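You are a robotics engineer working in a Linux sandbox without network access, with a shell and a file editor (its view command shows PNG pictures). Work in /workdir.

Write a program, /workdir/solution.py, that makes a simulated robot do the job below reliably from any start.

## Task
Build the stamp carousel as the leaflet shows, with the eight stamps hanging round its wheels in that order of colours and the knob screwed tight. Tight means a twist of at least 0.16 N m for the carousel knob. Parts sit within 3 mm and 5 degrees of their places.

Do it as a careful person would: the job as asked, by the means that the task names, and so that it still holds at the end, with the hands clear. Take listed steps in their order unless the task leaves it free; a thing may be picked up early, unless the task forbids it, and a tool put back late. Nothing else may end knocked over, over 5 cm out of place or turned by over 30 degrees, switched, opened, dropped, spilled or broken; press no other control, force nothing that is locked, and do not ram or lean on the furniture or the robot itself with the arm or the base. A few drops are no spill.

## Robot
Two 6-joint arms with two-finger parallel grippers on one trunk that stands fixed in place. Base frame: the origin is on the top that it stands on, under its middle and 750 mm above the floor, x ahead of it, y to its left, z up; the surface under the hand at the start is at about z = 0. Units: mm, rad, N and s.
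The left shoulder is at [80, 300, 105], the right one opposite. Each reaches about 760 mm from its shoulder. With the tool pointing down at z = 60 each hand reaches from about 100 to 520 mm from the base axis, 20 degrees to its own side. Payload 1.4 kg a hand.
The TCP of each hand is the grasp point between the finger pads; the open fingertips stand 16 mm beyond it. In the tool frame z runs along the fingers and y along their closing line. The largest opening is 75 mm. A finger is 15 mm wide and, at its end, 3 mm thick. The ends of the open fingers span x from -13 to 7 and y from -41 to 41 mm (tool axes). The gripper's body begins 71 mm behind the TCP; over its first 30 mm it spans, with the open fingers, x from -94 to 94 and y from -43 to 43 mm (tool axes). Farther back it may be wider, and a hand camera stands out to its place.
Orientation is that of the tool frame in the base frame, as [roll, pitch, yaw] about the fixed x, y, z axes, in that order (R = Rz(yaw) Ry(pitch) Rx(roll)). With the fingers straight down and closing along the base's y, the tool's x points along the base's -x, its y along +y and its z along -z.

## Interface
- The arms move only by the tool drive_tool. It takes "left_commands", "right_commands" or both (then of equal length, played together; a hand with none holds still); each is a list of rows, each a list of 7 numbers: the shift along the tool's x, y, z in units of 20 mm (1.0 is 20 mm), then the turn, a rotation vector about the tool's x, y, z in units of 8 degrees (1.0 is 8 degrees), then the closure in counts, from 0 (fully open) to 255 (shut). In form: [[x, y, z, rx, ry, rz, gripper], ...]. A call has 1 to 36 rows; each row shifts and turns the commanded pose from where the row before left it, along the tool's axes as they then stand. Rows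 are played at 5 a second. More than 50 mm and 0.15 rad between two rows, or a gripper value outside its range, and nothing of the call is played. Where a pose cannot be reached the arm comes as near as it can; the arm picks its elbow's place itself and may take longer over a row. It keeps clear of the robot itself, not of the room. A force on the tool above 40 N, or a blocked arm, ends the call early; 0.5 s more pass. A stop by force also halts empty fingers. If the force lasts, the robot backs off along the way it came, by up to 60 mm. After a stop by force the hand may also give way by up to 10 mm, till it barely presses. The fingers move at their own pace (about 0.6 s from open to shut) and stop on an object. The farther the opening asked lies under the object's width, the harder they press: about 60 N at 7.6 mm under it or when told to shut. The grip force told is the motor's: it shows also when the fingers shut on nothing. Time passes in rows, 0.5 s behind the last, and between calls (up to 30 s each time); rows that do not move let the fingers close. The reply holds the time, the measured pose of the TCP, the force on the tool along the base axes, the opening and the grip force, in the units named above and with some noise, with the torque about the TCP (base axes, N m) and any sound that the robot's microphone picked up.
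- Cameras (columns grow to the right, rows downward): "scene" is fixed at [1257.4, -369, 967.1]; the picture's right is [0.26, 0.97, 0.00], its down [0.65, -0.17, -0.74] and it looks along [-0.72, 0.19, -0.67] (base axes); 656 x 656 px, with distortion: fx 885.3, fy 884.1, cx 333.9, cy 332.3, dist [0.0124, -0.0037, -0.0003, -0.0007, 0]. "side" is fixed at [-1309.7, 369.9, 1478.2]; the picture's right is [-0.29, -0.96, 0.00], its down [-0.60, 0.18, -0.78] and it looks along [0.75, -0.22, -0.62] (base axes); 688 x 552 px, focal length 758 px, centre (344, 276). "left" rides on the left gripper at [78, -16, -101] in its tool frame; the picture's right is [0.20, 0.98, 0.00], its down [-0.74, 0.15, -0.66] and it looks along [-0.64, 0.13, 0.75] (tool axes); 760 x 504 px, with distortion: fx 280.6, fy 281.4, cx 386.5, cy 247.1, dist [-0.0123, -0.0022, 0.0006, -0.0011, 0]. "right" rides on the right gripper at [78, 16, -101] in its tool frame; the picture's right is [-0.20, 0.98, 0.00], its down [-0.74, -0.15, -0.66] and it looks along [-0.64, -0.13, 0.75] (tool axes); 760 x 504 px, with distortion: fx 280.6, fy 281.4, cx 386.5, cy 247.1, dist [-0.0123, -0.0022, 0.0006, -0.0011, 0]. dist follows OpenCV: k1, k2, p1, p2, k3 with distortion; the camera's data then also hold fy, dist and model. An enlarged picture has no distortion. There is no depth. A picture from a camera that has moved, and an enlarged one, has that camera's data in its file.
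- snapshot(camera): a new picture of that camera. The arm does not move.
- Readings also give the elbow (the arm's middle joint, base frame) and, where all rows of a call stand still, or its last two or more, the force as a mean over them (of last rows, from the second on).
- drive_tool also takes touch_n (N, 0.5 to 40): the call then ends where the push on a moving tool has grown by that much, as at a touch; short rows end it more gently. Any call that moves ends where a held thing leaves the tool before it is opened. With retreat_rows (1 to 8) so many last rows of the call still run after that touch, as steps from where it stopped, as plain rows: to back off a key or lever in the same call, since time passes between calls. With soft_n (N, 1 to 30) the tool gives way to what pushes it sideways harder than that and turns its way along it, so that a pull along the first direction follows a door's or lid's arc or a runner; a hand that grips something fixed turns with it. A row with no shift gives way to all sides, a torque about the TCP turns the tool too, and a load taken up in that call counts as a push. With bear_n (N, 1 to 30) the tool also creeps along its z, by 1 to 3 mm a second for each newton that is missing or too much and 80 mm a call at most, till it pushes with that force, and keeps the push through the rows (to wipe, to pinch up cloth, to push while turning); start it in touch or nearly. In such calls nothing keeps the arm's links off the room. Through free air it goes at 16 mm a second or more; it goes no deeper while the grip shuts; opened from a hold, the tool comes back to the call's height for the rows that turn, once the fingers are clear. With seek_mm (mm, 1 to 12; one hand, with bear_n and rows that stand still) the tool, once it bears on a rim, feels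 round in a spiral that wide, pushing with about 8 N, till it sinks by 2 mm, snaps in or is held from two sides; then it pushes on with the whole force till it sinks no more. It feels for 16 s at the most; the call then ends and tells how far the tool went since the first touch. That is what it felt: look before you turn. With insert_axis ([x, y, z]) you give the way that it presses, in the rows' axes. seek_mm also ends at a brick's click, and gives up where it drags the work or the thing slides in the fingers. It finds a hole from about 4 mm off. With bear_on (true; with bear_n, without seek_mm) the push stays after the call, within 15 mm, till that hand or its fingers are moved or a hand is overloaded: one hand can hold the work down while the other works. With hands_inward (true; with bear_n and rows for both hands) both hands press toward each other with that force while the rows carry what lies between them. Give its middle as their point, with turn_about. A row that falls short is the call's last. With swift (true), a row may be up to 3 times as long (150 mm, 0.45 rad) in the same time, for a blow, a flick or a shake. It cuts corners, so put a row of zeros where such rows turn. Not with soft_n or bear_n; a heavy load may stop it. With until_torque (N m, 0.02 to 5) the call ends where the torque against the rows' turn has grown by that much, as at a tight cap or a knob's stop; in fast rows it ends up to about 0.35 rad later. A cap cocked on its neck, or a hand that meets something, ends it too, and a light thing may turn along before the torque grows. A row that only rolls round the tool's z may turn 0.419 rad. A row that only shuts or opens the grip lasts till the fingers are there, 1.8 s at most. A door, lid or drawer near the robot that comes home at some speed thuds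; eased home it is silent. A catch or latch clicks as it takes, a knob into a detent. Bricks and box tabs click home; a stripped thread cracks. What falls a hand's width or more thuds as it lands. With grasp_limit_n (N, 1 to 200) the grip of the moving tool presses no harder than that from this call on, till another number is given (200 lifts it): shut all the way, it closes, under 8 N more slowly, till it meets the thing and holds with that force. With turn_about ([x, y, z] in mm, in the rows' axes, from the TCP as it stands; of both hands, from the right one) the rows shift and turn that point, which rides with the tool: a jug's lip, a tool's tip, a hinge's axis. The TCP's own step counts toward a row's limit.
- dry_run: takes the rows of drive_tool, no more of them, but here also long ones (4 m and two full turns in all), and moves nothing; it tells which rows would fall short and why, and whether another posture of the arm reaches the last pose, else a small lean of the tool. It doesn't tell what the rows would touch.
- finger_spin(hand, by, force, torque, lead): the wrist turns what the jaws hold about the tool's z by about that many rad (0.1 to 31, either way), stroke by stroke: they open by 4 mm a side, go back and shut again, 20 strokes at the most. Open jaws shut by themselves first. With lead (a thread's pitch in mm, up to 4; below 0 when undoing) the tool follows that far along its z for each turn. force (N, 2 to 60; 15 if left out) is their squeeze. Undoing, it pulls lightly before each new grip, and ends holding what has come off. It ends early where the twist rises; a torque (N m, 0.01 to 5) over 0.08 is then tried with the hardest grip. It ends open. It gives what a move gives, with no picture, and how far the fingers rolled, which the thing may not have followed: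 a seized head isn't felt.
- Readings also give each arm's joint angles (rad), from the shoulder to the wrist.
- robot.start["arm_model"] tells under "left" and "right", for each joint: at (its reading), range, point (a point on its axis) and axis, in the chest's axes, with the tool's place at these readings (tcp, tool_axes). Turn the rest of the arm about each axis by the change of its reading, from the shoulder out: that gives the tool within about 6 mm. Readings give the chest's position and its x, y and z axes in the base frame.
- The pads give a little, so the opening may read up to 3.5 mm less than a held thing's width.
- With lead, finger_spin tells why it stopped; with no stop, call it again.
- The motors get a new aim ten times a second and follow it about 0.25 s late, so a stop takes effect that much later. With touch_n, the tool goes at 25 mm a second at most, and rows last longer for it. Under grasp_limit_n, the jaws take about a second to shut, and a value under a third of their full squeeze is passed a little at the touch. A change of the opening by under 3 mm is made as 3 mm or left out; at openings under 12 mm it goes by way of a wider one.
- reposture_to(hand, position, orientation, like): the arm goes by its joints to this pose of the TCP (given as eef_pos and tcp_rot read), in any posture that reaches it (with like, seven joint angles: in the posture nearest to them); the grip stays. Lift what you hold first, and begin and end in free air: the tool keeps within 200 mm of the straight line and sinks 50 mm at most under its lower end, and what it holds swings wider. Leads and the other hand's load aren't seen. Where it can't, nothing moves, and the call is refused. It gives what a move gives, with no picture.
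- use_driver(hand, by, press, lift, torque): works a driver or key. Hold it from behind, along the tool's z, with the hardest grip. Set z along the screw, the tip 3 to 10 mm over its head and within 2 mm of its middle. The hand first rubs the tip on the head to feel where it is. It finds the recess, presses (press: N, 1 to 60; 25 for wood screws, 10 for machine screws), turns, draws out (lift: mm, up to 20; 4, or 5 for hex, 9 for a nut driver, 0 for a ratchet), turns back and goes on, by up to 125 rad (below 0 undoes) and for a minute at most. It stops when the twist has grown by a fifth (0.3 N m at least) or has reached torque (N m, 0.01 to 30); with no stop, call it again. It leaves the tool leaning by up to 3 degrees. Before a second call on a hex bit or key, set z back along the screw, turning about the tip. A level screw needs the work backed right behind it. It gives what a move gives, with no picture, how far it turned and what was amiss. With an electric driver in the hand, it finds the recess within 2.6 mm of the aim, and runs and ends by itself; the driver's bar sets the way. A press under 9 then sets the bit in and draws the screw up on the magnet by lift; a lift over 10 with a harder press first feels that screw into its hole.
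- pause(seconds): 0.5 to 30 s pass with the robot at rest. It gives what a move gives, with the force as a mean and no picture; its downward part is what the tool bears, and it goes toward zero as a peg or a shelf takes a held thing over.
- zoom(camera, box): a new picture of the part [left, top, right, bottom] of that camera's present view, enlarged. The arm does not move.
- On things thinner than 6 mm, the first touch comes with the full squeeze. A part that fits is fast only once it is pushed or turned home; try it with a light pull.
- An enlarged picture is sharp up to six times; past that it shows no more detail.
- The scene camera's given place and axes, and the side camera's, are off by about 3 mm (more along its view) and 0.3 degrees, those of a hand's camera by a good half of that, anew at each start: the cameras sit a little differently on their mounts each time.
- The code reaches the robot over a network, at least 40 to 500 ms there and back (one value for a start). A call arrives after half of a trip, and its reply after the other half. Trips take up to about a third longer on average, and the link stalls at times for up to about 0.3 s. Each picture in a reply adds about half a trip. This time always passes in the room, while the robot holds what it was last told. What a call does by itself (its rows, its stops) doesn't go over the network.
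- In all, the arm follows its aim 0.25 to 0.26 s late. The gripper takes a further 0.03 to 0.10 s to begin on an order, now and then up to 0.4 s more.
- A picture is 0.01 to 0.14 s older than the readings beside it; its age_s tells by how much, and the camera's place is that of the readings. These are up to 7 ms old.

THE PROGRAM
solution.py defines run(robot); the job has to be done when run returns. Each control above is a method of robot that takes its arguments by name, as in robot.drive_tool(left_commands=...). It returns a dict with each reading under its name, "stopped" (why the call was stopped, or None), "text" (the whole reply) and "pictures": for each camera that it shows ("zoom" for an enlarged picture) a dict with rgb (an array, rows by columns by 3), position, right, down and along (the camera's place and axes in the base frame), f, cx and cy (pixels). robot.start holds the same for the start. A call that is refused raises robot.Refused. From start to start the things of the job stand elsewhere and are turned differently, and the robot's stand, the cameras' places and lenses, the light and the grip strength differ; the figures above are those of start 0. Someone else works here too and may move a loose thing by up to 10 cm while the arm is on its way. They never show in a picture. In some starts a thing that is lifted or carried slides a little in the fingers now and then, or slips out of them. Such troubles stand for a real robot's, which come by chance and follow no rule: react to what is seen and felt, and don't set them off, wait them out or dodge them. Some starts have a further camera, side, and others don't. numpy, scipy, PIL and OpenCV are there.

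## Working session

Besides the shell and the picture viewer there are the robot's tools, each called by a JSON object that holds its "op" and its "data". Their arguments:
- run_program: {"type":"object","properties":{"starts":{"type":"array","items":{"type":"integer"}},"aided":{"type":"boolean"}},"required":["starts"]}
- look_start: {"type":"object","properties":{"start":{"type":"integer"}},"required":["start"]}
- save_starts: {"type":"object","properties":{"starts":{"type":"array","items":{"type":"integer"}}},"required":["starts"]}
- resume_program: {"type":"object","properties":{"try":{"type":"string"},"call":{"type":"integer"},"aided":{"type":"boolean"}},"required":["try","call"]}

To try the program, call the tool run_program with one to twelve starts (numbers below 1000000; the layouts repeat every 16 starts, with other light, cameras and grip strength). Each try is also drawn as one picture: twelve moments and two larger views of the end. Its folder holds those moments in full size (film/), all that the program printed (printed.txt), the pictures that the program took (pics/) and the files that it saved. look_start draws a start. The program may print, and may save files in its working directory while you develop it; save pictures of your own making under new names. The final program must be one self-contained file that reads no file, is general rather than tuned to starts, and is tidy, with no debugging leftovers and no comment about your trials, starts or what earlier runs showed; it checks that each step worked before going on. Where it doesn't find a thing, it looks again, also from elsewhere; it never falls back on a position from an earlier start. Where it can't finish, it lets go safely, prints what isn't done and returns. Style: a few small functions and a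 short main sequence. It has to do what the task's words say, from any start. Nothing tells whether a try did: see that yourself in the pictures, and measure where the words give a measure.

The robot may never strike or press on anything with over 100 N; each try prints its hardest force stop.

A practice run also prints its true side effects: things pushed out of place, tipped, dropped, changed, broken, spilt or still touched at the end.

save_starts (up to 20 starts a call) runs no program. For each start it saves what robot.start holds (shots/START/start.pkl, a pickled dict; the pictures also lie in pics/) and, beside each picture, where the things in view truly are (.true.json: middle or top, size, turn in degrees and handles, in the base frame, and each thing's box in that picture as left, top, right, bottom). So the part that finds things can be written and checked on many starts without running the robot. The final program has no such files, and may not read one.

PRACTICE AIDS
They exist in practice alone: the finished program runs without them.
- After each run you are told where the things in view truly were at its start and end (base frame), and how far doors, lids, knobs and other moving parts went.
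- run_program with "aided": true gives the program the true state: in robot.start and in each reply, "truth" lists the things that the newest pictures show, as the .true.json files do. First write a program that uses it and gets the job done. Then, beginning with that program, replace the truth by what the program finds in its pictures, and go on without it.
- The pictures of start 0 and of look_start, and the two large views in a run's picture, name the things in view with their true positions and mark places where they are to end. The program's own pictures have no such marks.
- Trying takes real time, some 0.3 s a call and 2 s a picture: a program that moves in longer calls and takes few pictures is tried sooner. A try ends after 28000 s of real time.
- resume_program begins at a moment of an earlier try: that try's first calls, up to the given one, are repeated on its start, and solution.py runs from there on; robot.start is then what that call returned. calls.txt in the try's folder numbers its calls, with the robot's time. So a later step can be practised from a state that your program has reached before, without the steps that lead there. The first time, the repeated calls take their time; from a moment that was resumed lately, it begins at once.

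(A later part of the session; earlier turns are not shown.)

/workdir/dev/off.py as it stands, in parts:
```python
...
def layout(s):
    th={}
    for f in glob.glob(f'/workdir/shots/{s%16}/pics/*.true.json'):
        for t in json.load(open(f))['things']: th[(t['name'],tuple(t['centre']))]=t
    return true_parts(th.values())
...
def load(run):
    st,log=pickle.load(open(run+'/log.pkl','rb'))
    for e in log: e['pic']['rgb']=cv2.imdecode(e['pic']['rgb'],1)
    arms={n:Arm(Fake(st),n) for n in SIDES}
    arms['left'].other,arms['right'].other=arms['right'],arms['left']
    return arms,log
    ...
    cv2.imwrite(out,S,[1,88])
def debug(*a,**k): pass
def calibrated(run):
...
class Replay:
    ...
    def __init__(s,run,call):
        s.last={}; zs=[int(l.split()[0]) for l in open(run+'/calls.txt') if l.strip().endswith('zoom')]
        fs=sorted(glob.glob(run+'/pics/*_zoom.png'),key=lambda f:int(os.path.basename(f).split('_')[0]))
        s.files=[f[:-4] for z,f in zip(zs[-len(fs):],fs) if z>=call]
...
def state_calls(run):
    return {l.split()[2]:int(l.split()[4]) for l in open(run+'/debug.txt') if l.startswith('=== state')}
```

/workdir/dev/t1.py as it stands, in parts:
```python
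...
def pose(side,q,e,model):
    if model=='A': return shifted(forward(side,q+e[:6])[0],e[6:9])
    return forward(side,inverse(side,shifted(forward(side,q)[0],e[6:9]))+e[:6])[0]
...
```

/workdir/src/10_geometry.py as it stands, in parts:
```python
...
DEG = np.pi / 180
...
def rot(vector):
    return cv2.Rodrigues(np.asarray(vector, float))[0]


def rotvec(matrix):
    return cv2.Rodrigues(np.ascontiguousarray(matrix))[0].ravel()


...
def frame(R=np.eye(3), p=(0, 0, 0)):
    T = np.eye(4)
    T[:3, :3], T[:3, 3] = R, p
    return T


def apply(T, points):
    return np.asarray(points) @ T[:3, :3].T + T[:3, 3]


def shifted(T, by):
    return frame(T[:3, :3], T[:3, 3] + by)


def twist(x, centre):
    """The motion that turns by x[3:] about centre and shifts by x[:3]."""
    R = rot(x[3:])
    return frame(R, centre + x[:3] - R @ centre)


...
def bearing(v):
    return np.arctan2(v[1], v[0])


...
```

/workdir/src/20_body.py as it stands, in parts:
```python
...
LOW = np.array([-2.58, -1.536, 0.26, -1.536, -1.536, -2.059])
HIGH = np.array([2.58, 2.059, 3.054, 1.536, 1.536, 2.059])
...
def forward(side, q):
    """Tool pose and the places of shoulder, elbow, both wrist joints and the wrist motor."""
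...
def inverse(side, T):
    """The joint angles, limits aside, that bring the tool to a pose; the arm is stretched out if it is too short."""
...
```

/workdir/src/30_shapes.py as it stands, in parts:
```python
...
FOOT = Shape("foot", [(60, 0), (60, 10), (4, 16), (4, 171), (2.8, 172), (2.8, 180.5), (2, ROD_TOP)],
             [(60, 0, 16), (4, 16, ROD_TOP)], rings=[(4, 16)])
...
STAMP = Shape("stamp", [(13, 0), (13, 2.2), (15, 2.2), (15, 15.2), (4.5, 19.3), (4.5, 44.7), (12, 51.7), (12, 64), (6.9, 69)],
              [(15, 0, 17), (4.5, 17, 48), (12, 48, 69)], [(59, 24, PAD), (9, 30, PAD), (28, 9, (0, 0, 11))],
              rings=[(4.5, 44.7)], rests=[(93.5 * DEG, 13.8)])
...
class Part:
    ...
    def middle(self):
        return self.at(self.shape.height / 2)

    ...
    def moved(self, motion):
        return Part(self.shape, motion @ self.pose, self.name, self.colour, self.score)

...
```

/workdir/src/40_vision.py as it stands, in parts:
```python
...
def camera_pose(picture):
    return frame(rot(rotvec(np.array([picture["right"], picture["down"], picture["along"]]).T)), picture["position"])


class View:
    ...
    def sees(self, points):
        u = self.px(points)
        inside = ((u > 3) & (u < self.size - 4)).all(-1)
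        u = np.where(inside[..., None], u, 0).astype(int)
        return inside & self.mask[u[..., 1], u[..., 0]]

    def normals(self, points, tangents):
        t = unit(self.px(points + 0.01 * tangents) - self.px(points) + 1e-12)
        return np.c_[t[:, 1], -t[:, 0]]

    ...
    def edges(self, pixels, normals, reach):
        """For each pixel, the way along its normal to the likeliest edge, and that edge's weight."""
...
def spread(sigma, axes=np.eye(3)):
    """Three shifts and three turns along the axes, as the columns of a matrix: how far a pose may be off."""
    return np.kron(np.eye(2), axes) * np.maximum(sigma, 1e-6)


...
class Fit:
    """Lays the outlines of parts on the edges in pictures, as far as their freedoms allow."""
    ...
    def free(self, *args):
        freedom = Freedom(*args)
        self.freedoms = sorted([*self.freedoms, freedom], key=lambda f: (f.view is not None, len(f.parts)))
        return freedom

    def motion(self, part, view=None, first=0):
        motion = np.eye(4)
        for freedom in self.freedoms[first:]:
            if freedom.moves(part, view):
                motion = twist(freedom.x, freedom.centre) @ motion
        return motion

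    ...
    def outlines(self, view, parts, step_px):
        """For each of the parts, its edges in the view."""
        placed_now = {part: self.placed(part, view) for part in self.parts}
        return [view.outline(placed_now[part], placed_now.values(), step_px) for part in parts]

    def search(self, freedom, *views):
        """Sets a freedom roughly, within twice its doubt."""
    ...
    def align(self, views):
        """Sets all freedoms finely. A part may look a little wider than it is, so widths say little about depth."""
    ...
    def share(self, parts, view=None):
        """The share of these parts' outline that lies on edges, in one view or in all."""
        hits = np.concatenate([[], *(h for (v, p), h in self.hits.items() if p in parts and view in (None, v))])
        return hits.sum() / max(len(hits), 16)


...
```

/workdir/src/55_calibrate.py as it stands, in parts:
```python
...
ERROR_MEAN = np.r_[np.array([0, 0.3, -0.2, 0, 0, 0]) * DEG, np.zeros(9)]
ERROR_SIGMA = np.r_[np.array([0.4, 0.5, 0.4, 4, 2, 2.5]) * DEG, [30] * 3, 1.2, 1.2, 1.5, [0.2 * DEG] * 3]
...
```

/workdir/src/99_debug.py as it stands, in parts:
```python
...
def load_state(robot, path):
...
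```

```bash
cd /workdir/dev && cat > b1.py <<'EOF'
# edge correspondences against the truth, for testing error models
from off import *
s=int(sys.argv[1]); run=f'../runs/036_start{s}'
calls=state_calls(run); P=layout(s); F=[p for p in P if p.shape is FOOT][0]
fs=sorted(glob.glob(run+'/pics/*_zoom.png'),key=lambda f:int(os.path.basename(f).split('_')[0]))
zs=[int(l.split()[0]) for l in open(run+'/calls.txt') if l.strip().endswith('zoom')] if os.path.exists(run+'/calls.txt') else [int(os.path.basename(f).split('_')[0]) for f in fs]
out=[]
for z,f in zip(zs,fs):
    done=[k for k,c in calls.items() if c<=z and k.isdigit()] or ['01']
    if int(done[-1])>6: break
    cell=load_state(None,f'{run}/state_{done[-1]}.pkl'); nxt=load_state(None,f'{run}/state_{int(done[-1])+1:02d}.pkl')
    c0=load_state(None,f'{run}/state_01.pkl')
    pic=json.load(open(f[:-4]+'.json')); pic['rgb']=cv2.imread(f)[...,::-1].copy()
    # which arm
    best=None
    for a in cell.arms:
        T=camera_pose(pic)@inv(a.told_mount); q=inverse(a.side,T)
        e=norm(forward(a.side,q)[0]-T)+ 100*max(0,(LOW-q).max(),(q-HIGH).max())+0.002*abs(T[1,3]-250*a.side)+0.3*(abs(q[4])+abs(q[5]))
        if best is None or e<best[0]: best=e,a,q
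    _,a,q=best; a.q=q; a.gap=40; a.other.q=a.other.perch
    view=a.view(pic)
    d=c0.built[0].pose[:3,3]-F.pose[:3,3]
    still=[p for p in P if p.shape is not FOOT and (z<calls['01'] or any(l.shape is p.shape and norm((l.middle()-d-p.middle())[:2])<14 for l in nxt.loose))]
    parts=[p.moved(frame(p=d)) for p in [F]+still if not p.shape.slots or True]
    M=frame(rot(bearing(cell.built[0].pose[:,0])*Z),F.pose[:3,3]+d)@inv(cell.built[0].pose)
    built=[p.moved(M) for p in cell.built[1:]] if z>calls['01'] else []
    fitting=Fit(parts+built)
    vis=[p for p in fitting.parts if view.sees(p.middle())]
    if not vis: continue
    c=np.mean([p.middle() for p in vis],0)
    fr=fitting.free(fitting.parts,c,spread([6,6,6,.02,.02,.02]))
    fitting.search(fr,view); fitting.align([view]); fitting.align([view])
    sh=fitting.share(fitting.parts)
    rows=[]
    for p,(pts,tan) in zip(fitting.parts,fitting.outlines(view,fitting.parts,6)):
        if len(pts)<4 or (p in built and (p.shape is STAMP or p.shape.slots)): continue
        px,n=view.px(pts),view.normals(pts,tan); way,w=view.edges(px,n,2); ok=(w>.3)&(abs(way)<1.5)
        true=apply(inv(fitting.motion(p)),pts)-d
        rows.append(np.c_[true,(px+n*way[:,None]-view.centre)/view.f,n][ok])
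    if rows and sh>.6:
        rows=np.vstack(rows)
        if len(rows)>25: out.append((z,a.name,camera_pose(pic)@inv(a.told_mount),rows,view.f))
    print(z,a.name,(q/DEG).round(),round(sh,2),len(rows),fr.x[:3],fr.x[3:]/DEG,flush=True)
pickle.dump(out,open(f'corr{s}.pkl','wb'))
EOF
sed -i 's/^def debug(\*a,\*\*k): pass/def debug(*a,**k): pass/' off.py; (timeout 550 python3 b1.py 44 > /tmp/b44.txt 2>&1 &  timeout 550 python3 b1.py 30 > /tmp/b30.txt 2>&1; wait); head -70 /tmp/b44.txt; wc -l /tmp/b30.txt
```

```text
2 left [-1. 25. 75. 80.  0. -1.] 0.94 157 [-3.4   1.43  0.64] [-0.15 -0.05 -0.07]
4 right [ 1. 26. 74. 82. -0.  1.] 0.81 190 [-2.44 -4.2  -3.5 ] [0.95 1.08 0.7 ]
7 left [-36. -26.  95.  83.  -0.   0.] 0.74 403 [-2.65  2.18 -0.86] [ 0.36 -0.2  -0.18]
10 right [ 35. -25.  95.  82.  -0.  -0.] 0.8 471 [-2.77 -2.88  0.76] [0.05 0.53 0.65]
12 left [-40. -28.  99.  78.   5.   6.] 0.78 600 [-3.93  2.32 -0.21] [ 0.23 -0.13 -0.44]
15 left [-20.   2.  77.  85.  37.  54.] 0.78 441 [-1.46  1.95  3.89] [-0.55 -0.11 -0.31]
17 left [-71.  -5.  83.  83. -34. -51.] 0.9 458 [-2.9  -0.63  3.06] [-0.51  0.06 -0.14]
20 left [-43.   3.  72.  86.   3.   4.] 0.75 531 [-2.4   1.38  4.23] [-0.51  0.   -0.21]
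24 right [ 47. -30.  99.  73.  -0.  -0.] 0.84 406 [-3.9  -2.36  3.02] [0.14 0.6  0.44]
27 right [77.  1. 74. 84. 32. 59.] 0.89 489 [-3.61 -0.7   2.81] [0.31 0.72 0.38]
29 right [ 24.  -1.  76.  83. -29. -53.] 0.9 514 [-1.85 -2.09  1.72] [0.02 0.46 0.52]
32 right [50.  7. 65. 85.  1.  2.] 0.87 546 [-4.17 -1.98  2.01] [0.17 0.61 0.77]
37 left [-71. -31. 107.  81.  16.  95.] 0.8 85 [ 1.34 -3.23  1.5 ] [-0.2  -0.56 -0.56]
40 left [  2. -35. 103.  82.  -0.  75.] 0.79 400 [-1.62  3.53 -0.29] [-0.17  0.24  0.17]
52 left [ 53. -13. 121.  76.  62. -74.] 0.85 550 [-0.82  4.8   3.96] [-0.26  0.02  0.08]
54 left [  23.  -41.  127.   75.   54. -107.] 0.81 177 [-2.    0.42  2.59] [-0.72  0.24 -0.43]
55 left [  23.  -41.  127.   75.   54. -107.] 0.81 392 [-4.94  1.47  8.32] [-0.9   0.42 -0.6 ]
60 right [ 71. -31. 107.  80. -16. -95.] 0.85 188 [-5.98  1.82  5.85] [1.14 0.79 0.8 ]
64 right [ -2. -36. 103.  82.   0. -76.] 0.57 3 [ 1.62 -6.72 -1.81] [-0.49 -0.47  0.11]
65 right [ -2. -36. 103.  82.   0. -76.] 0.85 279 [-0.56 -8.25  0.64] [-0.31  0.54  0.04]
70 right [ -5. -30. 106.  81.  12.  49.] 0.72 118 [ 0.92 -4.1  -3.36] [-0.02  0.44  0.45]
73 right [-30. -10. 101.  83.  12.  50.] 0.49 2 [-1.54 -2.89 -2.71] [-0.3   0.33  2.3 ]
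76 right [-52. -14. 121.  76. -62.  75.] 0.79 509 [-2.27 -5.62  0.87] [-0.1   0.6   0.62]
77 right [-52. -14. 121.  76. -62.  75.] 0.66 45 [ 3.26 -2.06 -4.75] [-0.3  -0.06 -0.09]
79 right [-22. -41. 127.  73. -53. 109.] 0.88 415 [-3.65 -1.16  2.36] [-0.04  0.53  0.93]
80 right [-22. -41. 127.  73. -53. 109.] 0.72 131 [ 0.68 -1.49  3.53] [0.59 0.67 0.91]
85 right [ 32. -45. 131.  76.  27.  58.] 0.82 283 [ 0.3  -4.63 -1.83] [-0.2   0.9  -0.16]
89 right [ 23. -44. 141.  62.  25.  49.] 0.82 200 [ 0.41 -3.84 -1.59] [-0.22  1.   -0.03]
96 right [ 16. -42. 147.  52.  22.  43.] 0.82 196 [ 0.51 -3.71 -0.68] [-0.21  0.91 -0.16]
102 right [ 24. -38. 120.  78.  25.  51.] 0.75 180 [ 0.87 -4.2  -2.41] [-0.22  0.73  0.04]
104 right [50. 20. 51. 76.  1. -0.] 0.95 323 [-3.87 -0.83  2.01] [0.4  0.46 0.78]
105 left [-48. -42. 101.  84.  -1.  -1.] 0.76 529 [  0.71  15.77 -18.12] [ 2.84 -0.38 -0.04]
114 right [49. 16. 62. 69.  0. -0.] 0.81 144 [-0.16 -1.77  1.55] [0.6  0.47 0.76]
115 left [-48. -42. 101.  84.  -1.  -1.] 0.66 414 [  0.95  15.32 -19.3 ] [ 3.08 -0.22 -0.18]
118 right [49. 16. 62. 69.  0. -1.] 0.78 136 [-0.35 -1.93  1.22] [0.63 0.48 0.77]
119 left [-48. -42. 101.  84.  -1.  -1.] 0.66 420 [  0.97  15.37 -19.25] [ 3.08 -0.23 -0.18]
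125 right [49. 14. 67. 66. -0. -1.] 0.74 135 [-1.01 -0.97  1.56] [0.74 0.38 0.79]
126 left [-48. -42. 101.  84.  -1.  -1.] 0.66 418 [  1.08  15.23 -19.41] [ 3.08 -0.26 -0.17]
132 right [49. 14. 56. 78. -0. -1.] 0.86 139 [ 1.22 -1.19 -0.23] [0.43 0.65 0.  ]
133 left [-48. -42. 101.  84.  -1.  -1.] 0.49 9 [  1.84  14.4  -17.42] [ 2.02 -1.3  -0.26]
136 left [ -8.   3. 109.  51.  21.  40.] 0.66 234 [-3.7   0.05  2.82] [-0.61 -0.28 -0.1 ]
141 left [-11.   8. 114.  41.  21.  37.] 0.69 217 [-4.74 -0.38  2.94] [-0.66 -0.02 -0.11]
147 left [-13.  12. 114.  35.  20.  36.] 0.67 191 [-6.75 -1.65  2.78] [-0.32 -0.06 -0.62]
153 left [-11.   5.  98.  61.  21.  38.] 0.37 8 [-2.58  5.02  4.72] [ 0.33 -0.64 -0.13]
155 left [-45.  20.  59.  80.  -1.  -4.] 0.21 5 [-1.15 -6.65 -0.7 ] [-0.4  -0.46  0.49]
156 right [ 48. -42. 102.  74.   1.   1.] 0.52 8 [-0.59 -1.34 -1.75] [-0.13  0.99  0.77]
163 left [-44.  18.  65.  75.  -2.  -5.] 0.19 5 [-1.62 -6.42  2.09] [ 0.13 -1.05 -0.12]
164 right [ 48. -42. 102.  74.   1.   1.] 0.52 8 [-0.71 -1.38 -1.78] [-0.21  1.04  0.76]
169 left [-44.  17.  69.  72.  -2.  -6.] 0.17 5 [ -2.43 -10.78   0.16] [ 1.77 -0.67  0.24]
170 right [ 48. -42. 102.  74.   1.   1.] 0.49 8 [-0.9  -1.48 -1.63] [-0.25  1.04  0.75]
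176 left [-45.  15.  59.  82.  -2.  -6.] 0.85 143 [-2.97  0.98  3.51] [-0.7  -0.03 -0.26]
177 right [ 48. -42. 102.  74.   1.   1.] 0.89 274 [-1.36 -2.29 -1.52] [-0.13  1.    0.45]
181 right [ 35. -36. 127.  57.  -2.  -4.] 0.81 440 [-2.12 -3.71  1.9 ] [0.12 0.68 0.3 ]
185 right [ 34. -31. 134.  45.  -2.  -5.] 0.76 426 [-1.91 -1.51  1.09] [0.18 0.51 0.55]
197 right [ 35. -26. 138.  37.  -2.  -4.] 0.71 363 [-1.41 -1.4   1.59] [0.2  0.35 0.5 ]
202 right [ 35. -29. 114.  63.  -2.  -4.] 0.79 352 [-2.61 -2.43  2.15] [-0.04  0.7   0.26]
204 right [ 37.  -4. 113.  45. -16. -36.] 0.57 6 [-3.98  0.48  2.2 ] [0.32 0.57 0.93]
205 left [-47. -42. 101.  85.   1.   1.] 0.35 8 [  1.95  13.54 -10.99] [ 0.79 -2.48 -0.27]
211 right [ 39.   0. 110.  43. -17. -35.] 0.65 213 [-4.27 -0.45  2.9 ] [0.37 0.71 0.67]
212 left [-47. -42. 101.  85.   1.   0.] 0.52 8 [  1.16  13.09 -15.18] [ 2.36 -0.63 -0.63]
223 right [ 42.   5. 106.  42. -15. -31.] 0.71 178 [-3.88 -0.37  3.04] [0.4  0.5  0.58]
224 left [-48. -42. 101.  85.   0.   0.] 0.56 8 [  2.66  12.39 -15.44] [ 2.23 -0.73 -0.17]
230 right [ 39.  -1. 101.  52. -17. -34.] 0.84 191 [-1.44 -1.98  3.33] [0.53 0.6  0.29]
231 left [-48. -42. 101.  85.   0.   0.] 0.78 337 [  0.76  14.37 -16.03] [ 2.8  -0.33 -0.07]
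236 right [ 76.  -1. 116.  12.   6.   4.] 0.75 270 [-4.88  1.49  6.78] [0.87 0.47 0.7 ]
240 right [ 75.   8. 114.   5.   5.   4.] 0.7 263 [-2.4   0.76  7.15] [0.92 0.39 0.47]
247 right [ 75.  14. 111.   2.   4.   4.] 0.68 248 [-4.54  1.08  7.53] [0.88 0.52 0.54]
259 right [ 76.   4. 100.  23.   5.   4.] 0.68 149 [-3.68  1.35  7.48] [1.37 0.18 0.75]
264 right [ 25.  18.  93.  40. -42. -55.] 0.69 103 [-3.17 -0.84  1.22] [0.48 0.37 0.42]
265 left [-47. -42. 102.  85.   1.   0.] 0.75 336 [ -1.17  12.28 -14.58] [ 2.53 -0.06 -0.05]
95 /tmp/b30.txt
```

```bash
cd /workdir/dev && cat > b2.py <<'EOF'
from off import *
def A(side,T,x): return shifted(forward(side,inverse(side,T)+x[:6])[0],x[6:9])
def B(side,T,x): return forward(side,inverse(side,shifted(T,x[6:9]))+x[:6])[0]
def C(side,T,x): return shifted(forward(side,inverse(side,shifted(T,x[6:9]))+x[:6])[0],x[15:18]/3)
def D(side,T,x): return forward(side,inverse(side,T@frame(p=x[6:9]))+x[:6])[0]
def E(side,T,x): return forward(side,inverse(side,T)+x[:6])[0]@frame(p=x[6:9])
if __name__=='__main__':
  for s in map(int,sys.argv[1:]):
    data=pickle.load(open(f'corr{s}.pkl','rb')); cell=load_state(None,f'../runs/036_start{s}/state_01.pkl')
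    for a in cell.arms:
        D_=[d for d in data if d[1]==a.name]
        for model in (A,B,C,D,E):
            def per(u):
                x=u*np.r_[ERROR_SIGMA,30,30,30]+np.r_[ERROR_MEAN,0,0,0]; out=[]
                for z,_,T,rows,f in D_:
                    cam=model(a.side,T,x)@a.told_mount@twist(x[9:15],np.zeros(3))
                    l=apply(inv(cam),rows[::4,:3]); out.append((((l[:,:2]/l[:,2:]-rows[::4,3:5])*rows[::4,5:7]).sum(1)*l[:,2])/np.sqrt(len(l)))
                return out
            r=least_squares(lambda u:np.r_[np.concatenate(per(u)),.3*u],np.zeros(18))
            x=r.x*np.r_[ERROR_SIGMA,30,30,30]+np.r_[ERROR_MEAN,0,0,0]; e=np.array([norm(v) for v in per(r.x)])
            print(s,a.name,model.__name__,len(e),'rms %.2f max %.2f'%(np.sqrt((e**2).mean()),e.max()),x[:6]/DEG,x[6:9].round(1),x[9:12].round(1),(x[15:]/3).round(1))
EOF
python3 b2.py 44 30
```

```text
44 left A 26 rms 5.47 max 12.07 [-0.57  2.54 -1.82 -6.93 -1.83 -1.22] [-35.7   0.8   9.3] [  7.1 -10.9   1.3] [0. 0. 0.]
44 left B 26 rms 4.42 max 10.57 [-0.88  2.03 -2.03 -5.27 -2.69 -1.08] [-24.5  -0.4  15.1] [  4.9 -19.8  -0.9] [0. 0. 0.]
44 left C 26 rms 4.09 max 10.45 [-1.06  1.81 -2.23 -5.43 -2.98 -1.37] [-17.8  -9.8  56.6] [  4.9 -15.9   1.5] [-11.6  11.2 -44.6]
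44 left D 26 rms 7.27 max 14.60 [-3.66  1.04  1.48 -7.48 -2.89 -0.52] [ 25.9 -23.   23. ] [ 22.9  32.7 -10.8] [0. 0. 0.]
44 left E 26 rms 9.06 max 13.14 [-2.94  0.67  1.64 -7.71 -1.51 -1.66] [18.4  8.4 -5.7] [ 0. -0. -0.] [0. 0. 0.]
44 right A 45 rms 1.64 max 2.82 [-0.13  1.4   0.17  2.36 -0.74  0.2 ] [13.3 -0.6  1.1] [ 0.9  0.3 -4.2] [0. 0. 0.]
44 right B 45 rms 1.71 max 3.21 [-0.08  1.4   0.11  2.5  -0.65  0.26] [14.  -1.2  2.4] [ 1.3 -0.8 -3.8] [0. 0. 0.]
44 right C 45 rms 1.54 max 2.42 [-0.08  1.58 -0.06  2.31 -0.67  0.24] [ -4.4  -6.1 -65.4] [ 0.9  1.3 -3.8] [17.8  5.4 65. ]
44 right D 45 rms 3.27 max 7.48 [-1.36  2.59 -1.11  2.2  -1.06 -0.33] [-9.6  0.7  4.3] [ -2.8  -0.9 -13.2] [0. 0. 0.]
44 right E 45 rms 3.32 max 7.46 [-1.36  2.59 -1.09  2.12 -0.99 -0.18] [ 0.1 -0.5 -5.6] [-0.  0. -0.] [0. 0. 0.]
30 left A 40 rms 1.70 max 3.22 [ 0.28  0.73 -0.12  0.36  1.52  0.18] [3.4 5.  2. ] [-1.1 -6.8 -8.6] [0. 0. 0.]
30 left B 40 rms 1.63 max 3.16 [ 0.22  0.7  -0.3   0.59  1.52  0.15] [4.2 5.1 0.8] [-1.5 -6.4 -8.7] [0. 0. 0.]
30 left C 40 rms 1.35 max 2.56 [ 0.1   0.32 -0.61  1.31  1.18  0.2 ] [18.2 38.7 -6.7] [-1.8 -2.4 -8.8] [-13.2 -35.3   3.3]
30 left D 40 rms 1.86 max 4.04 [ 0.82  0.41 -0.08  0.54  1.37 -0.24] [ 3.9 15.4 -5.9] [-13.6  -7.9  -3.1] [0. 0. 0.]
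30 left E 40 rms 2.04 max 4.09 [ 0.8   0.44 -0.14  0.5   1.45  0.48] [10.  -1.7 -1.8] [ 0. -0. -0.] [0. 0. 0.]
30 right A 54 rms 1.60 max 3.00 [-0.04  0.12  0.2  -3.25  0.25 -1.51] [-10.5   0.6   3.8] [ 0.6 -3.6 -5.9] [0. 0. 0.]
30 right B 54 rms 1.65 max 3.07 [ 0.04  0.22  0.09 -3.08  0.34 -1.48] [-9.2  0.4  4.7] [ 1.1 -4.8 -6.3] [0. 0. 0.]
30 right C 54 rms 1.54 max 2.98 [ 0.07  0.21  0.2  -3.39  0.47 -1.47] [  7.8  11.5 -24.1] [ 0.2 -2.7 -5.3] [-19.2 -11.4  27.5]
30 right D 54 rms 2.89 max 5.63 [ 0.43 -0.18  0.29 -2.63  0.2  -1.39] [ 1.   5.8 -1.6] [-0.1 -1.7 -6.2] [0. 0. 0.]
30 right E 54 rms 2.90 max 5.56 [ 0.42 -0.27  0.44 -2.75  0.13 -1.38] [ 5.6  6.5 -5.6] [ 0. -0. -0.] [0. 0. 0.]
```

```bash
cd /workdir/dev && tail -n +70 /tmp/b44.txt | grep left; echo; grep left /tmp/b30.txt | awk '$0~/0\.[6-9][0-9]* [0-9][0-9]/' | head -50; ls ../runs/036_start44/dbg | head -40 | tr '\n' ' '
```

```text
265 left [-47. -42. 102.  85.   1.   0.] 0.75 336 [ -1.17  12.28 -14.58] [ 2.53 -0.06 -0.05]
273 left [-47. -42. 102.  85.   1.   0.] 0.76 328 [ -0.86  12.21 -14.62] [ 2.54 -0.09 -0.06]
288 left [-47. -42. 102.  85.   1.   0.] 0.76 325 [ -0.83  12.46 -14.79] [ 2.56 -0.16 -0.09]
294 left [-47. -42. 102.  85.   1.   0.] 0.45 7 [  0.76  10.91 -15.87] [ 1.93 -1.11 -0.44]
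324 left [-48. -42. 102.  85.  -0.  -1.] 0.49 8 [ -0.48  11.36 -17.85] [ 2.73  0.21 -0.28]
336 left [-48. -42. 101.  85.  -0.  -1.] 0.25 8 [ -0.82  11.11 -12.69] [ 1.22  0.27 -0.37]
348 left [-48. -42. 101.  85.  -0.  -1.] 0.34 7 [ -1.46  13.56 -13.23] [ 1.44 -1.51 -0.3 ]
355 left [-48. -42. 101.  85.  -0.  -0.] 0.36 7 [ -0.16  11.95 -11.73] [ 0.66 -2.27 -0.55]
359 left [-40. -42. 131.  70. -29. -41.] 0.93 167 [-4.75  0.67 -0.11] [0.69 0.02 0.05]
363 left [-30. -39. 143.  52. -24. -33.] 0.86 185 [-4.85 -0.27  1.6 ] [0.34 0.23 0.31]
374 left [-25. -36. 147.  41. -21. -28.] 0.86 191 [-4.57 -0.79  1.96] [ 0.29  0.05 -0.01]

2 left [ -1.   4. 100.  77.   1.  -1.] 0.92 175 [-3.89  4.2   0.13] [-0.14  1.09 -0.25]
6 left [-35. -26.  95.  82.   0.   1.] 0.78 334 [-2.34  0.35 -0.86] [-0.04  0.59 -0.35]
10 left [-48. -21.  96.  69.  -0.   1.] 0.85 453 [-2.35 -2.07 -0.25] [ 0.09  0.69 -0.47]
12 left [-25.   7.  68.  84.  28.  52.] 0.88 526 [-1.62  1.    0.19] [ 0.24  0.41 -0.22]
14 left [-73.   7.  67.  84. -31. -55.] 0.85 517 [-2.82 -1.04 -0.06] [-0.23  0.8  -0.51]
16 left [-49.  12.  60.  83.  -1.  -1.] 0.87 474 [-1.12  0.2  -0.77] [-0.2   0.63 -0.27]
28 left [-70. -30. 107.  80.  16.  95.] 0.91 48 [-4.98 -1.35  1.27] [-0.13  0.59  0.  ]
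29 left [-70. -30. 107.  80.  16.  95.] 0.66 162 [-5.67 -0.46  3.38] [-0.32  0.57 -0.8 ]
31 left [  2. -35. 103.  82.  -0.  76.] 0.92 234 [0.74 6.96 0.  ] [0.29 0.47 0.01]
41 left [ 52. -14. 121.  76.  62. -74.] 0.85 582 [-2.72  3.13  2.55] [-0.21  0.34 -0.38]
43 left [  21.  -42.  127.   73.   53. -110.] 0.95 113 [-3.02 -1.14  1.9 ] [-0.22  0.07 -0.55]
44 left [  21.  -42.  127.   73.   53. -110.] 0.8 455 [-2.76  1.83  3.9 ] [-0.33  0.39 -0.61]
85 left [-48. -43. 102.  74.   0.   0.] 0.88 434 [-0.9  -0.45 -6.74] [ 0.65  1.16 -0.3 ]
96 left [-48. -43. 102.  74.   0.   0.] 0.89 463 [-0.68 -0.45 -6.72] [ 0.63  1.13 -0.29]
102 left [-48. -43. 102.  74.   0.   0.] 0.89 468 [-0.79 -0.25 -6.62] [ 0.65  1.15 -0.29]
108 left [-48. -43. 102.  73.   0.   0.] 0.87 548 [-0.79 -0.11 -6.58] [ 0.64  1.14 -0.28]
132 left [-49. -42. 102.  74.  -0.   0.] 0.88 473 [ 0.13 -0.37 -5.91] [ 0.53  1.17 -0.17]
143 left [-49. -42. 102.  74.  -0.   0.] 0.85 486 [ 0.05 -0.45 -5.93] [ 0.53  1.17 -0.18]
149 left [-49. -42. 102.  74.  -0.   0.] 0.84 495 [-0.08 -0.41 -5.82] [ 0.54  1.17 -0.17]
155 left [-49. -42. 102.  74.  -0.   0.] 0.78 500 [-0.58 -0.09 -5.58] [ 0.58  1.16 -0.24]
158 left [-101.  -49.  143.   44.  -31.  -30.] 0.69 412 [-4.76 -0.1   2.89] [-0.14  0.75 -0.21]
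162 left [-91. -41. 148.  28. -24. -23.] 0.63 351 [-2.71  1.17  2.92] [-0.14  0.68  0.01]
169 left [-86. -34. 151.  16. -20. -19.] 0.67 320 [-2.36  0.84  3.2 ] [-0.17  0.65  0.02]
176 left [-91. -41. 130.  45. -24. -22.] 0.7 339 [-4.42 -0.28  3.33] [-0.24  0.75 -0.21]
178 left [-29.  13. 104.  22.  26.  29.] 0.78 285 [-1.62  0.93  1.54] [-0.16  0.26 -0.28]
184 left [-31.  12. 107.  19.  26.  26.] 0.78 287 [-3.79 -1.57  2.88] [-0.29  0.23 -0.52]
198 left [-35.  10. 109.  17.  23.  22.] 0.79 243 [-4.08 -1.44  3.17] [-0.32  0.3  -0.49]
204 left [-31.   2. 110.  25.  26.  25.] 0.82 304 [-1.39  0.53  2.63] [-0.31  0.35 -0.29]
226 left [-49. -43. 102.  74.  -0.  -0.] 0.81 400 [-1.8   0.63 -4.57] [ 0.35  1.08 -0.32]
236 left [-49. -43. 102.  74.  -0.  -0.] 0.81 398 [-1.98  1.   -4.39] [ 0.34  1.11 -0.32]
251 left [-49. -43. 102.  74.  -0.  -0.] 0.78 379 [-1.74  0.97 -4.56] [ 0.41  1.04 -0.33]
258 left [-49. -43. 102.  74.  -0.  -0.] 0.81 419 [-1.66  1.11 -4.69] [ 0.49  1.01 -0.34]
285 left [-49. -43. 102.  74.  -0.  -0.] 0.81 376 [-1.13  0.94 -4.65] [ 0.46  1.03 -0.3 ]
294 left [-49. -43. 102.  74.  -0.  -0.] 0.77 355 [-1.66  1.4  -4.33] [ 0.47  1.04 -0.32]
303 left [-49. -43. 102.  74.  -0.  -0.] 0.72 320 [-1.73  1.37 -4.41] [ 0.56  0.99 -0.38]
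310 left [-49. -43. 102.  74.  -0.  -0.] 0.74 349 [-1.7   1.45 -4.49] [ 0.61  0.96 -0.38]
331 left [-49. -43. 102.  74.  -0.  -0.] 0.83 359 [-1.37  1.4  -3.85] [ 0.46  1.04 -0.28]
337 left [-49. -43. 102.  74.  -0.  -0.] 0.81 355 [-1.4   1.38 -3.82] [ 0.47  1.03 -0.28]
351 left [-49. -43. 102.  74.  -0.  -0.] 0.79 358 [-1.41  1.4  -3.78] [ 0.46  1.03 -0.28]
357 left [-49. -43. 102.  74.  -0.  -0.] 0.8 358 [-1.26  1.32 -3.86] [ 0.47  1.04 -0.28]
001_first_sight.jpg 002_first_sight.jpg 003_bearings.jpg 004_bearings.jpg 005_bearings.jpg 006_bearings.jpg 007_bearings.jpg 008_bearings.jpg 009_bearings.jpg 010_bearings.jpg 011_survey.jpg 012_survey.jpg 013_survey.jpg 014_survey.jpg 015_survey.jpg 016_survey.jpg 017_survey.jpg 018_survey.jpg 019_survey.jpg 020_survey.jpg 021_survey.jpg 022_survey.jpg 023_spot.jpg 024_spot.jpg 025_spot.jpg 026_load.jpg 027_measure.jpg 028_measure.jpg 029_measure.jpg 030_measure.jpg 031_measure.jpg 032_measure.jpg 033_measure.jpg 034_measure.jpg 035_measure.jpg 036_measure.jpg 037_spot.jpg 038_spot.jpg 039_spot.jpg 040_load.jpg 
```

```bash
cd /workdir/dev && cat > b3.py <<'EOF'
from b2 import *
s=int(sys.argv[1]); name=sys.argv[2]
data=pickle.load(open(f'corr{s}.pkl','rb')); cell=load_state(None,f'../runs/036_start{s}/state_01.pkl')
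a=[a for a in cell.arms if a.name==name][0]
D_=[d for d in data if d[1]==a.name]
res=[]
for model in (A,B):
  for skip in (0,1):
    use=np.array([not(skip and abs(inverse(a.side,d[2])[[1,2,4,5]]/DEG-[-42,102,0,0]).max()<3) for d in D_])
    def per(u):
        x=u*np.r_[ERROR_SIGMA,30,30,30]+np.r_[ERROR_MEAN,0,0,0]; out=[]
        for z,_,T,rows,f in D_:
            cam=model(a.side,T,x)@a.told_mount@twist(x[9:15],np.zeros(3))
            l=apply(inv(cam),rows[::4,:3]); out.append((((l[:,:2]/l[:,2:]-rows[::4,3:5])*rows[::4,5:7]).sum(1)*l[:,2])/np.sqrt(len(l)))
        return out
    r=least_squares(lambda u:np.r_[np.concatenate(list(compress(per(u),use))),1.0*u],np.zeros(18))
    x=r.x*np.r_[ERROR_SIGMA,30,30,30]+np.r_[ERROR_MEAN,0,0,0]; e=np.array([norm(v) for v in per(r.x)]); res.append(e)
    print(model.__name__,skip,'rms %.2f'%(np.sqrt((e[use]**2).mean())),x[:6]/DEG,x[6:9].round(1),x[9:12].round(1))
for d,e in zip(D_,np.array(res).T): print(d[0],(inverse(a.side,d[2])/DEG).round(),e)
EOF
python3 b3.py 44 left
```

```text
A 0 rms 5.72 [-0.37  1.47 -0.5  -7.83 -1.51 -1.39] [-35.7   1.8   7.9] [ 3.8 -4.5  2.6]
A 1 rms 1.74 [-0.09  0.6  -0.32 -6.37 -1.34 -0.72] [-26.8  -1.4   2.5] [0.4 1.  2.2]
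B 0 rms 4.97 [-0.81  0.59 -0.09 -6.52 -2.51 -1.23] [-23.6  -0.4  13.9] [ 2.7 -9.3  0.3]
B 1 rms 1.86 [ 0.    0.33  0.04 -6.06 -1.56 -0.47] [-22.9  -2.    7.2] [ 0.7 -0.8  2.2]
2 [-1. 25. 75. 80.  0. -1.] [3.63 1.29 0.95 0.78]
7 [-36. -26.  95.  83.  -0.   0.] [7.07 2.11 6.38 2.05]
12 [-40. -28.  99.  78.   5.   6.] [7.07 1.96 5.49 2.44]
15 [-20.   2.  77.  85.  37.  54.] [4.16 1.23 3.24 1.98]
17 [-71.  -5.  83.  83. -34. -51.] [11.62  2.17 10.09  1.13]
20 [-43.   3.  72.  86.   3.   4.] [7.19 1.13 5.73 1.21]
37 [-71. -31. 107.  81.  16.  95.] [6.46 1.56 4.38 1.2 ]
40 [  2. -35. 103.  82.  -0.  75.] [4.89 1.95 6.39 3.42]
52 [ 53. -13. 121.  76.  62. -74.] [5.96 2.7  3.28 1.27]
54 [  23.  -41.  127.   75.   54. -107.] [2.62 1.25 3.75 1.56]
55 [  23.  -41.  127.   75.   54. -107.] [2.81 3.22 5.59 2.32]
105 [-48. -42. 101.  84.  -1.  -1.] [ 6.45 18.35  5.44 16.72]
115 [-48. -42. 101.  84.  -1.  -1.] [ 6.91 19.52  5.56 17.28]
119 [-48. -42. 101.  84.  -1.  -1.] [ 6.83 19.42  5.62 17.55]
126 [-48. -42. 101.  84.  -1.  -1.] [ 6.81 19.23  5.56 17.26]
136 [ -8.   3. 109.  51.  21.  40.] [4.21 1.34 2.88 1.42]
141 [-11.   8. 114.  41.  21.  37.] [4.58 1.6  2.99 1.63]
147 [-13.  12. 114.  35.  20.  36.] [3.96 1.24 3.06 1.69]
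176 [-45.  15.  59.  82.  -2.  -6.] [8.02 1.66 6.67 1.77]
231 [-48. -42. 101.  85.   0.   0.] [ 6.17 18.67  5.22 17.55]
265 [-47. -42. 102.  85.   1.   0.] [ 4.63 16.77  4.63 16.5 ]
273 [-47. -42. 102.  85.   1.   0.] [ 4.66 16.86  4.57 16.46]
288 [-47. -42. 102.  85.   1.   0.] [ 4.79 16.82  4.61 16.06]
359 [-40. -42. 131.  70. -29. -41.] [2.07 1.25 3.45 2.58]
363 [-30. -39. 143.  52. -24. -33.] [1.74 0.47 2.56 1.41]
374 [-25. -36. 147.  41. -21. -28.] [2.01 1.01 2.51 1.77]
```

```bash
cd /workdir/dev && cat > b4.py <<'EOF'
from b2 import *
s=int(sys.argv[1]); name=sys.argv[2]
data=pickle.load(open(f'corr{s}.pkl','rb')); cell=load_state(None,f'../runs/036_start{s}/state_01.pkl')
a=[a for a in cell.arms if a.name==name][0]
for z,n,T,rows,f in data:
    if n!=name or len(rows)<190: continue
    q=inverse(a.side,T); T0=a.pose(q)
    def res(x):
        cam=twist(x*[1,1,1,.004,.004,.004],T0[:3,3])@T0@a.told_mount
        l=apply(inv(cam),rows[:,:3]); return np.r_[((l[:,:2]/l[:,2:]-rows[:,3:5])*rows[:,5:7]).sum(1)*f,x/20]
    r=least_squares(res,np.zeros(6),loss='soft_l1'); Tt=twist(r.x*[1,1,1,.004,.004,.004],T0[:3,3])@T0
    print(z,(q/DEG).round(),'dp',(Tt-T)[:3,3].round(1),'dR world',(rotvec(Tt[:3,:3]@T[:3,:3].T)/DEG).round(1),'tool',(rotvec(T[:3,:3].T@Tt[:3,:3])/DEG).round(1),'dq',((inverse(a.side,Tt)-q)/DEG).round(1),'%.2f'%np.std(r.fun))
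EOF
python3 b4.py 44 left; python3 b4.py 44 right | head -30
```

```text
7 [-36. -26.  95.  83.  -0.   0.] dp [ -2.3 -14.4  13.7] dR world [-3.5 -5.6  1.4] tool [-1.  -6.6 -1.1] dq [-6.4 -2.8  0.1 -3.5 -4.7 -6.3] 0.62
12 [-40. -28.  99.  78.   5.   6.] dp [ -3.8 -17.4  15. ] dR world [-3.8 -5.3  1.7] tool [-1.9 -6.4 -0.6] dq [-7.9 -2.5 -0.1 -4.2 -6.1 -7.3] 0.62
15 [-20.   2.  77.  85.  37.  54.] dp [ -1.9 -10.9   7.8] dR world [-0.7 -5.9  1.2] tool [-5.1 -1.6  2.9] dq [-3.3 -5.1  4.2 -7.5 -3.  -4.4] 0.55
17 [-71.  -5.  83.  83. -34. -51.] dp [-14.9 -26.1   9.5] dR world [-5.5 -3.3  1.1] tool [ 2.8 -4.4 -3.9] dq [-6.1  1.1 -1.9 -1.  -4.  -7.6] 0.54
20 [-43.   3.  72.  86.   3.   4.] dp [ -3.9 -21.    8.4] dR world [-3.1 -5.4  1.2] tool [-2.1 -6.  -0.4] dq [-4.8 -2.5  1.8 -5.4 -3.8 -4.9] 0.61
40 [  2. -35. 103.  82.  -0.  75.] dp [-3.7 -0.9 20.6] dR world [ 1.  -6.6  0.9] tool [-6.7 -0.6 -0.4] dq [-2.7 -3.7 -1.  -1.8 -2.8 -2.4] 0.61
52 [ 53. -13. 121.  76.  62. -74.] dp [-20.6   6.3  -3.7] dR world [ 5.8 -2.4  0.2] tool [ 2.6 -2.4  5.2] dq [ 5.6 -1.7  0.9  4.1 -1.7 10.8] 0.56
55 [  23.  -41.  127.   75.   54. -107.] dp [-15.7   2.4   5.3] dR world [ 4.3 -5.3  1.4] tool [ 4.9 -0.8  4.9] dq [ 3.7 -5.6  0.1  2.6 -0.7  4.6] 0.61
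105 [-48. -42. 101.  84.  -1.  -1.] dp [ -8.5 -20.3  21.3] dR world [-7.3 -4.4  1.4] tool [ 0.5 -8.3 -2.2] dq [-18.5  -1.7  -1.6  -3.3 -12.8 -15.4] 0.63
115 [-48. -42. 101.  84.  -1.  -1.] dp [-10.7 -19.3  19.1] dR world [-7.6 -4.6  1.6] tool [ 0.4 -8.6 -2.4] dq [-20.7  -2.5  -0.8  -3.3 -14.4 -17.1] 0.64
119 [-48. -42. 101.  84.  -1.  -1.] dp [-10.6 -19.4  19.2] dR world [-7.5 -4.5  1.6] tool [ 0.4 -8.6 -2.4] dq [-20.6  -2.5  -0.8  -3.3 -14.4 -17. ] 0.66
126 [-48. -42. 101.  84.  -1.  -1.] dp [-10.6 -19.3  19.3] dR world [-7.6 -4.5  1.6] tool [ 0.4 -8.6 -2.4] dq [-20.5  -2.5  -0.9  -3.2 -14.3 -17. ] 0.65
136 [ -8.   3. 109.  51.  21.  40.] dp [ 2.7 -1.4  9.7] dR world [ 0.6 -6.   1. ] tool [-5.  -3.3  1.6] dq [-1.1 -5.1  3.9 -5.3 -2.2 -1.6] 0.73
141 [-11.   8. 114.  41.  21.  37.] dp [ 3.1 -1.7 10.3] dR world [ 0.4 -6.3  1. ] tool [-5.  -3.6  1.7] dq [-1.2 -5.2  4.4 -5.8 -2.3 -1.5] 0.69
147 [-13.  12. 114.  35.  20.  36.] dp [ 1.2 -0.9  8.3] dR world [-0.1 -6.3  1.6] tool [-5. -4.  1.] dq [-0.9 -5.5  5.8 -7.1 -2.1 -2. ] 0.59
231 [-48. -42. 101.  85.   0.   0.] dp [ -9.1 -20.3  20.9] dR world [-7.1 -4.4  1.5] tool [ 0.3 -8.3 -2.1] dq [-19.   -1.9  -1.6  -3.4 -13.  -15.9] 0.61
265 [-47. -42. 102.  85.   1.   0.] dp [ -8.  -19.3  20. ] dR world [-6.8 -4.8  1.5] tool [ 0.  -8.3 -1.7] dq [-18.6  -2.1  -1.4  -3.5 -12.7 -15.5] 0.67
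273 [-47. -42. 102.  85.   1.   0.] dp [ -8.1 -19.3  20.1] dR world [-6.8 -4.7  1.5] tool [ 0.  -8.3 -1.8] dq [-18.6  -2.   -1.4  -3.4 -12.8 -15.5] 0.67
288 [-47. -42. 102.  85.   1.   0.] dp [ -8.1 -19.7  20.5] dR world [-6.9 -4.6  1.5] tool [ 0.1 -8.2 -1.9] dq [-18.7  -1.9  -1.6  -3.4 -12.8 -15.6] 0.62
374 [-25. -36. 147.  41. -21. -28.] dp [-0.5 -7.1 13.6] dR world [-2.1 -6.5  1.4] tool [ 1.5 -6.  -3.2] dq [-4.3 -6.2  1.2  0.1 -3.8 -4.8] 0.73
4 [ 1. 26. 74. 82. -0.  1.] dp [-0.   3.8  2.6] dR world [-0.1  1.7 -0.8] tool [0.1 1.7 0.8] dq [ 0.5  1.8 -2.9  2.8  0.   1.3] 0.46
10 [ 35. -25.  95.  82.  -0.  -0.] dp [-1.1 -3.4 -4.8] dR world [-1.1  2.3 -0.3] tool [-0.2  2.5  0.4] dq [-1.1  1.2 -0.   1.4 -0.7 -0.6] 0.60
24 [ 47. -30.  99.  73.  -0.  -0.] dp [ 1.2 -5.5 -8.3] dR world [-1.9  1.9  0. ] tool [-0.1  2.6  0. ] dq [-1.9  0.8  0.6  1.2 -1.2 -1.6] 0.51
27 [77.  1. 74. 84. 32. 59.] dp [ 4.8 -8.8 -9.1] dR world [-3.1  0.7 -0.1] tool [ 2.4  1.4 -1.6] dq [-1.4  0.3  1.4  0.8 -0.3 -1.4] 0.52
29 [ 24.  -1.  76.  83. -29. -53.] dp [-2.6 -4.7 -4.9] dR world [-0.4  2.5 -0.2] tool [-1.8  0.8  1.6] dq [-1.   0.9 -0.2  2.1 -0.8 -0.6] 0.52
32 [50.  7. 65. 85.  1.  2.] dp [-0.1 -7.2 -5.5] dR world [-1.9  1.8 -0.5] tool [0.1 2.7 0.4] dq [-0.9  0.9 -0.2  2.  -0.3 -0.4] 0.53
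65 [ -2. -36. 103.  82.   0. -76.] dp [-0.4  4.5 -7.4] dR world [1.2 2.4 0.5] tool [-2.6 -0.6  0.2] dq [ 0.5  1.2  0.2  1.  -0.9  0.6] 0.49
76 [-52. -14. 121.  76. -62.  75.] dp [3.3 1.6 1.7] dR world [ 2.9  0.6 -0.6] tool [0.3 1.5 2.6] dq [ 0.7  0.2  0.5 -0.5 -1.4  2.8] 0.53
79 [-22. -41. 127.  73. -53. 109.] dp [ 0.8 -2.1 -2.5] dR world [ 1.9  1.9 -0.6] tool [0.9 0.4 2.5] dq [-1.1  1.1  0.3  1.3 -1.1 -0.3] 0.50
85 [ 32. -45. 131.  76.  27.  58.] dp [-2.2 -3.3 -3.1] dR world [-0.8  2.1  0.4] tool [ 1.2  1.4 -1.2] dq [-1.8  0.8  0.1  0.3 -1.1 -2.2] 0.37
89 [ 23. -44. 141.  62.  25.  49.] dp [-2.3 -2.3 -3.1] dR world [-0.3  2.1  0.3] tool [ 0.9  1.6 -0.9] dq [-1.5  1.1 -0.1  0.3 -1.1 -1.6] 0.47
96 [ 16. -42. 147.  52.  22.  43.] dp [-2.  -1.5 -4. ] dR world [0.1 2.1 0.5] tool [ 0.6  1.9 -0.9] dq [-1.4  1.5 -0.1  0.  -1.3 -1.6] 0.49
104 [50. 20. 51. 76.  1. -0.] dp [ 2.3 -7.1 -8.3] dR world [-2.2  2.  -0.4] tool [0.1 3.  0.3] dq [-1.   1.6 -1.3  2.6 -0.4 -0.5] 0.32
177 [ 48. -42. 102.  74.   1.   1.] dp [-2.6 -5.3 -7. ] dR world [-1.8  1.4  0.1] tool [ 0.1  2.2 -0.2] dq [-1.   0.1  0.5  1.6 -0.7 -0.9] 0.65
181 [ 35. -36. 127.  57.  -2.  -4.] dp [ 0.  -3.8 -6.4] dR world [-1.2  2.1  0.1] tool [-0.5  2.4  0.1] dq [-1.4  1.6  0.   0.8 -1.  -1.2] 0.56
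185 [ 34. -31. 134.  45.  -2.  -5.] dp [ 0.5 -5.9 -5.5] dR world [-1.2  2.3 -0.1] tool [-0.4  2.5  0.3] dq [-1.9  1.9 -0.5  1.3 -1.2 -1.4] 0.75
197 [ 35. -26. 138.  37.  -2.  -4.] dp [ 0.5 -6.4 -6.2] dR world [-1.3  2.4 -0.1] tool [-0.4  2.7  0.4] dq [-1.9  2.1 -0.6  1.3 -1.2 -1.4] 0.66
202 [ 35. -29. 114.  63.  -2.  -4.] dp [ 0.2 -4.6 -7.6] dR world [-1.1  2.1  0.1] tool [-0.4  2.3  0.1] dq [-1.5  1.2  0.4  0.8 -1.  -1.3] 0.54
211 [ 39.   0. 110.  43. -17. -35.] dp [ 1.2 -8.8 -6.2] dR world [-1.6  2.  -0.3] tool [-1.2  2.   1. ] dq [-1.4  1.4 -0.7  2.2 -0.4 -1. ] 0.62
230 [ 39.  -1. 101.  52. -17. -34.] dp [-0.5 -6.1 -6.3] dR world [-1.8  2.2  0. ] tool [-1.5  2.2  0.8] dq [-0.8  1.6 -1.   2.4 -0.3 -0.8] 0.61
236 [ 76.  -1. 116.  12.   6.   4.] dp [  7.2 -10.8 -15.4] dR world [-3.6  0.7 -0.1] tool [ 0.5  3.6 -0.5] dq [-1.6  0.9  0.3  2.3 -1.  -1.1] 0.61
240 [ 75.   8. 114.   5.   5.   4.] dp [  5.7 -10.8 -16.3] dR world [-3.7  0.9  0.1] tool [ 0.3  3.8 -0.4] dq [-1.3  1.1  0.1  2.5 -1.  -1. ] 0.61
247 [ 75.  14. 111.   2.   4.   4.] dp [  8.  -11.6 -17.7] dR world [-3.6  0.7  0.1] tool [ 0.4  3.6 -0.5] dq [-1.5  1.2  0.4  2.  -1.  -1.3] 0.66
299 [ 78.  11. 103.  13.   7.   6.] dp [  7.9 -10.1 -16.8] dR world [-4.1  0.7 -0.4] tool [ 0.9  4.  -0.4] dq [-1.3  1.3 -0.4  3.1 -0.6 -0.7] 0.51
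303 [78. 21. 98.  8.  7.  6.] dp [  7.9 -10.  -18.5] dR world [-4.   0.6  0.6] tool [ 0.1  3.9 -1. ] dq [-1.4  1.4 -0.2  2.7 -1.4 -1.4] 0.58
313 [77. 27. 93.  6.  6.  5.] dp [  7.1 -10.3 -19.7] dR world [-4.1  0.8 -0.2] tool [ 0.6  4.1 -0.4] dq [-1.1  1.6 -0.4  3.  -0.6 -0.7] 0.48
```

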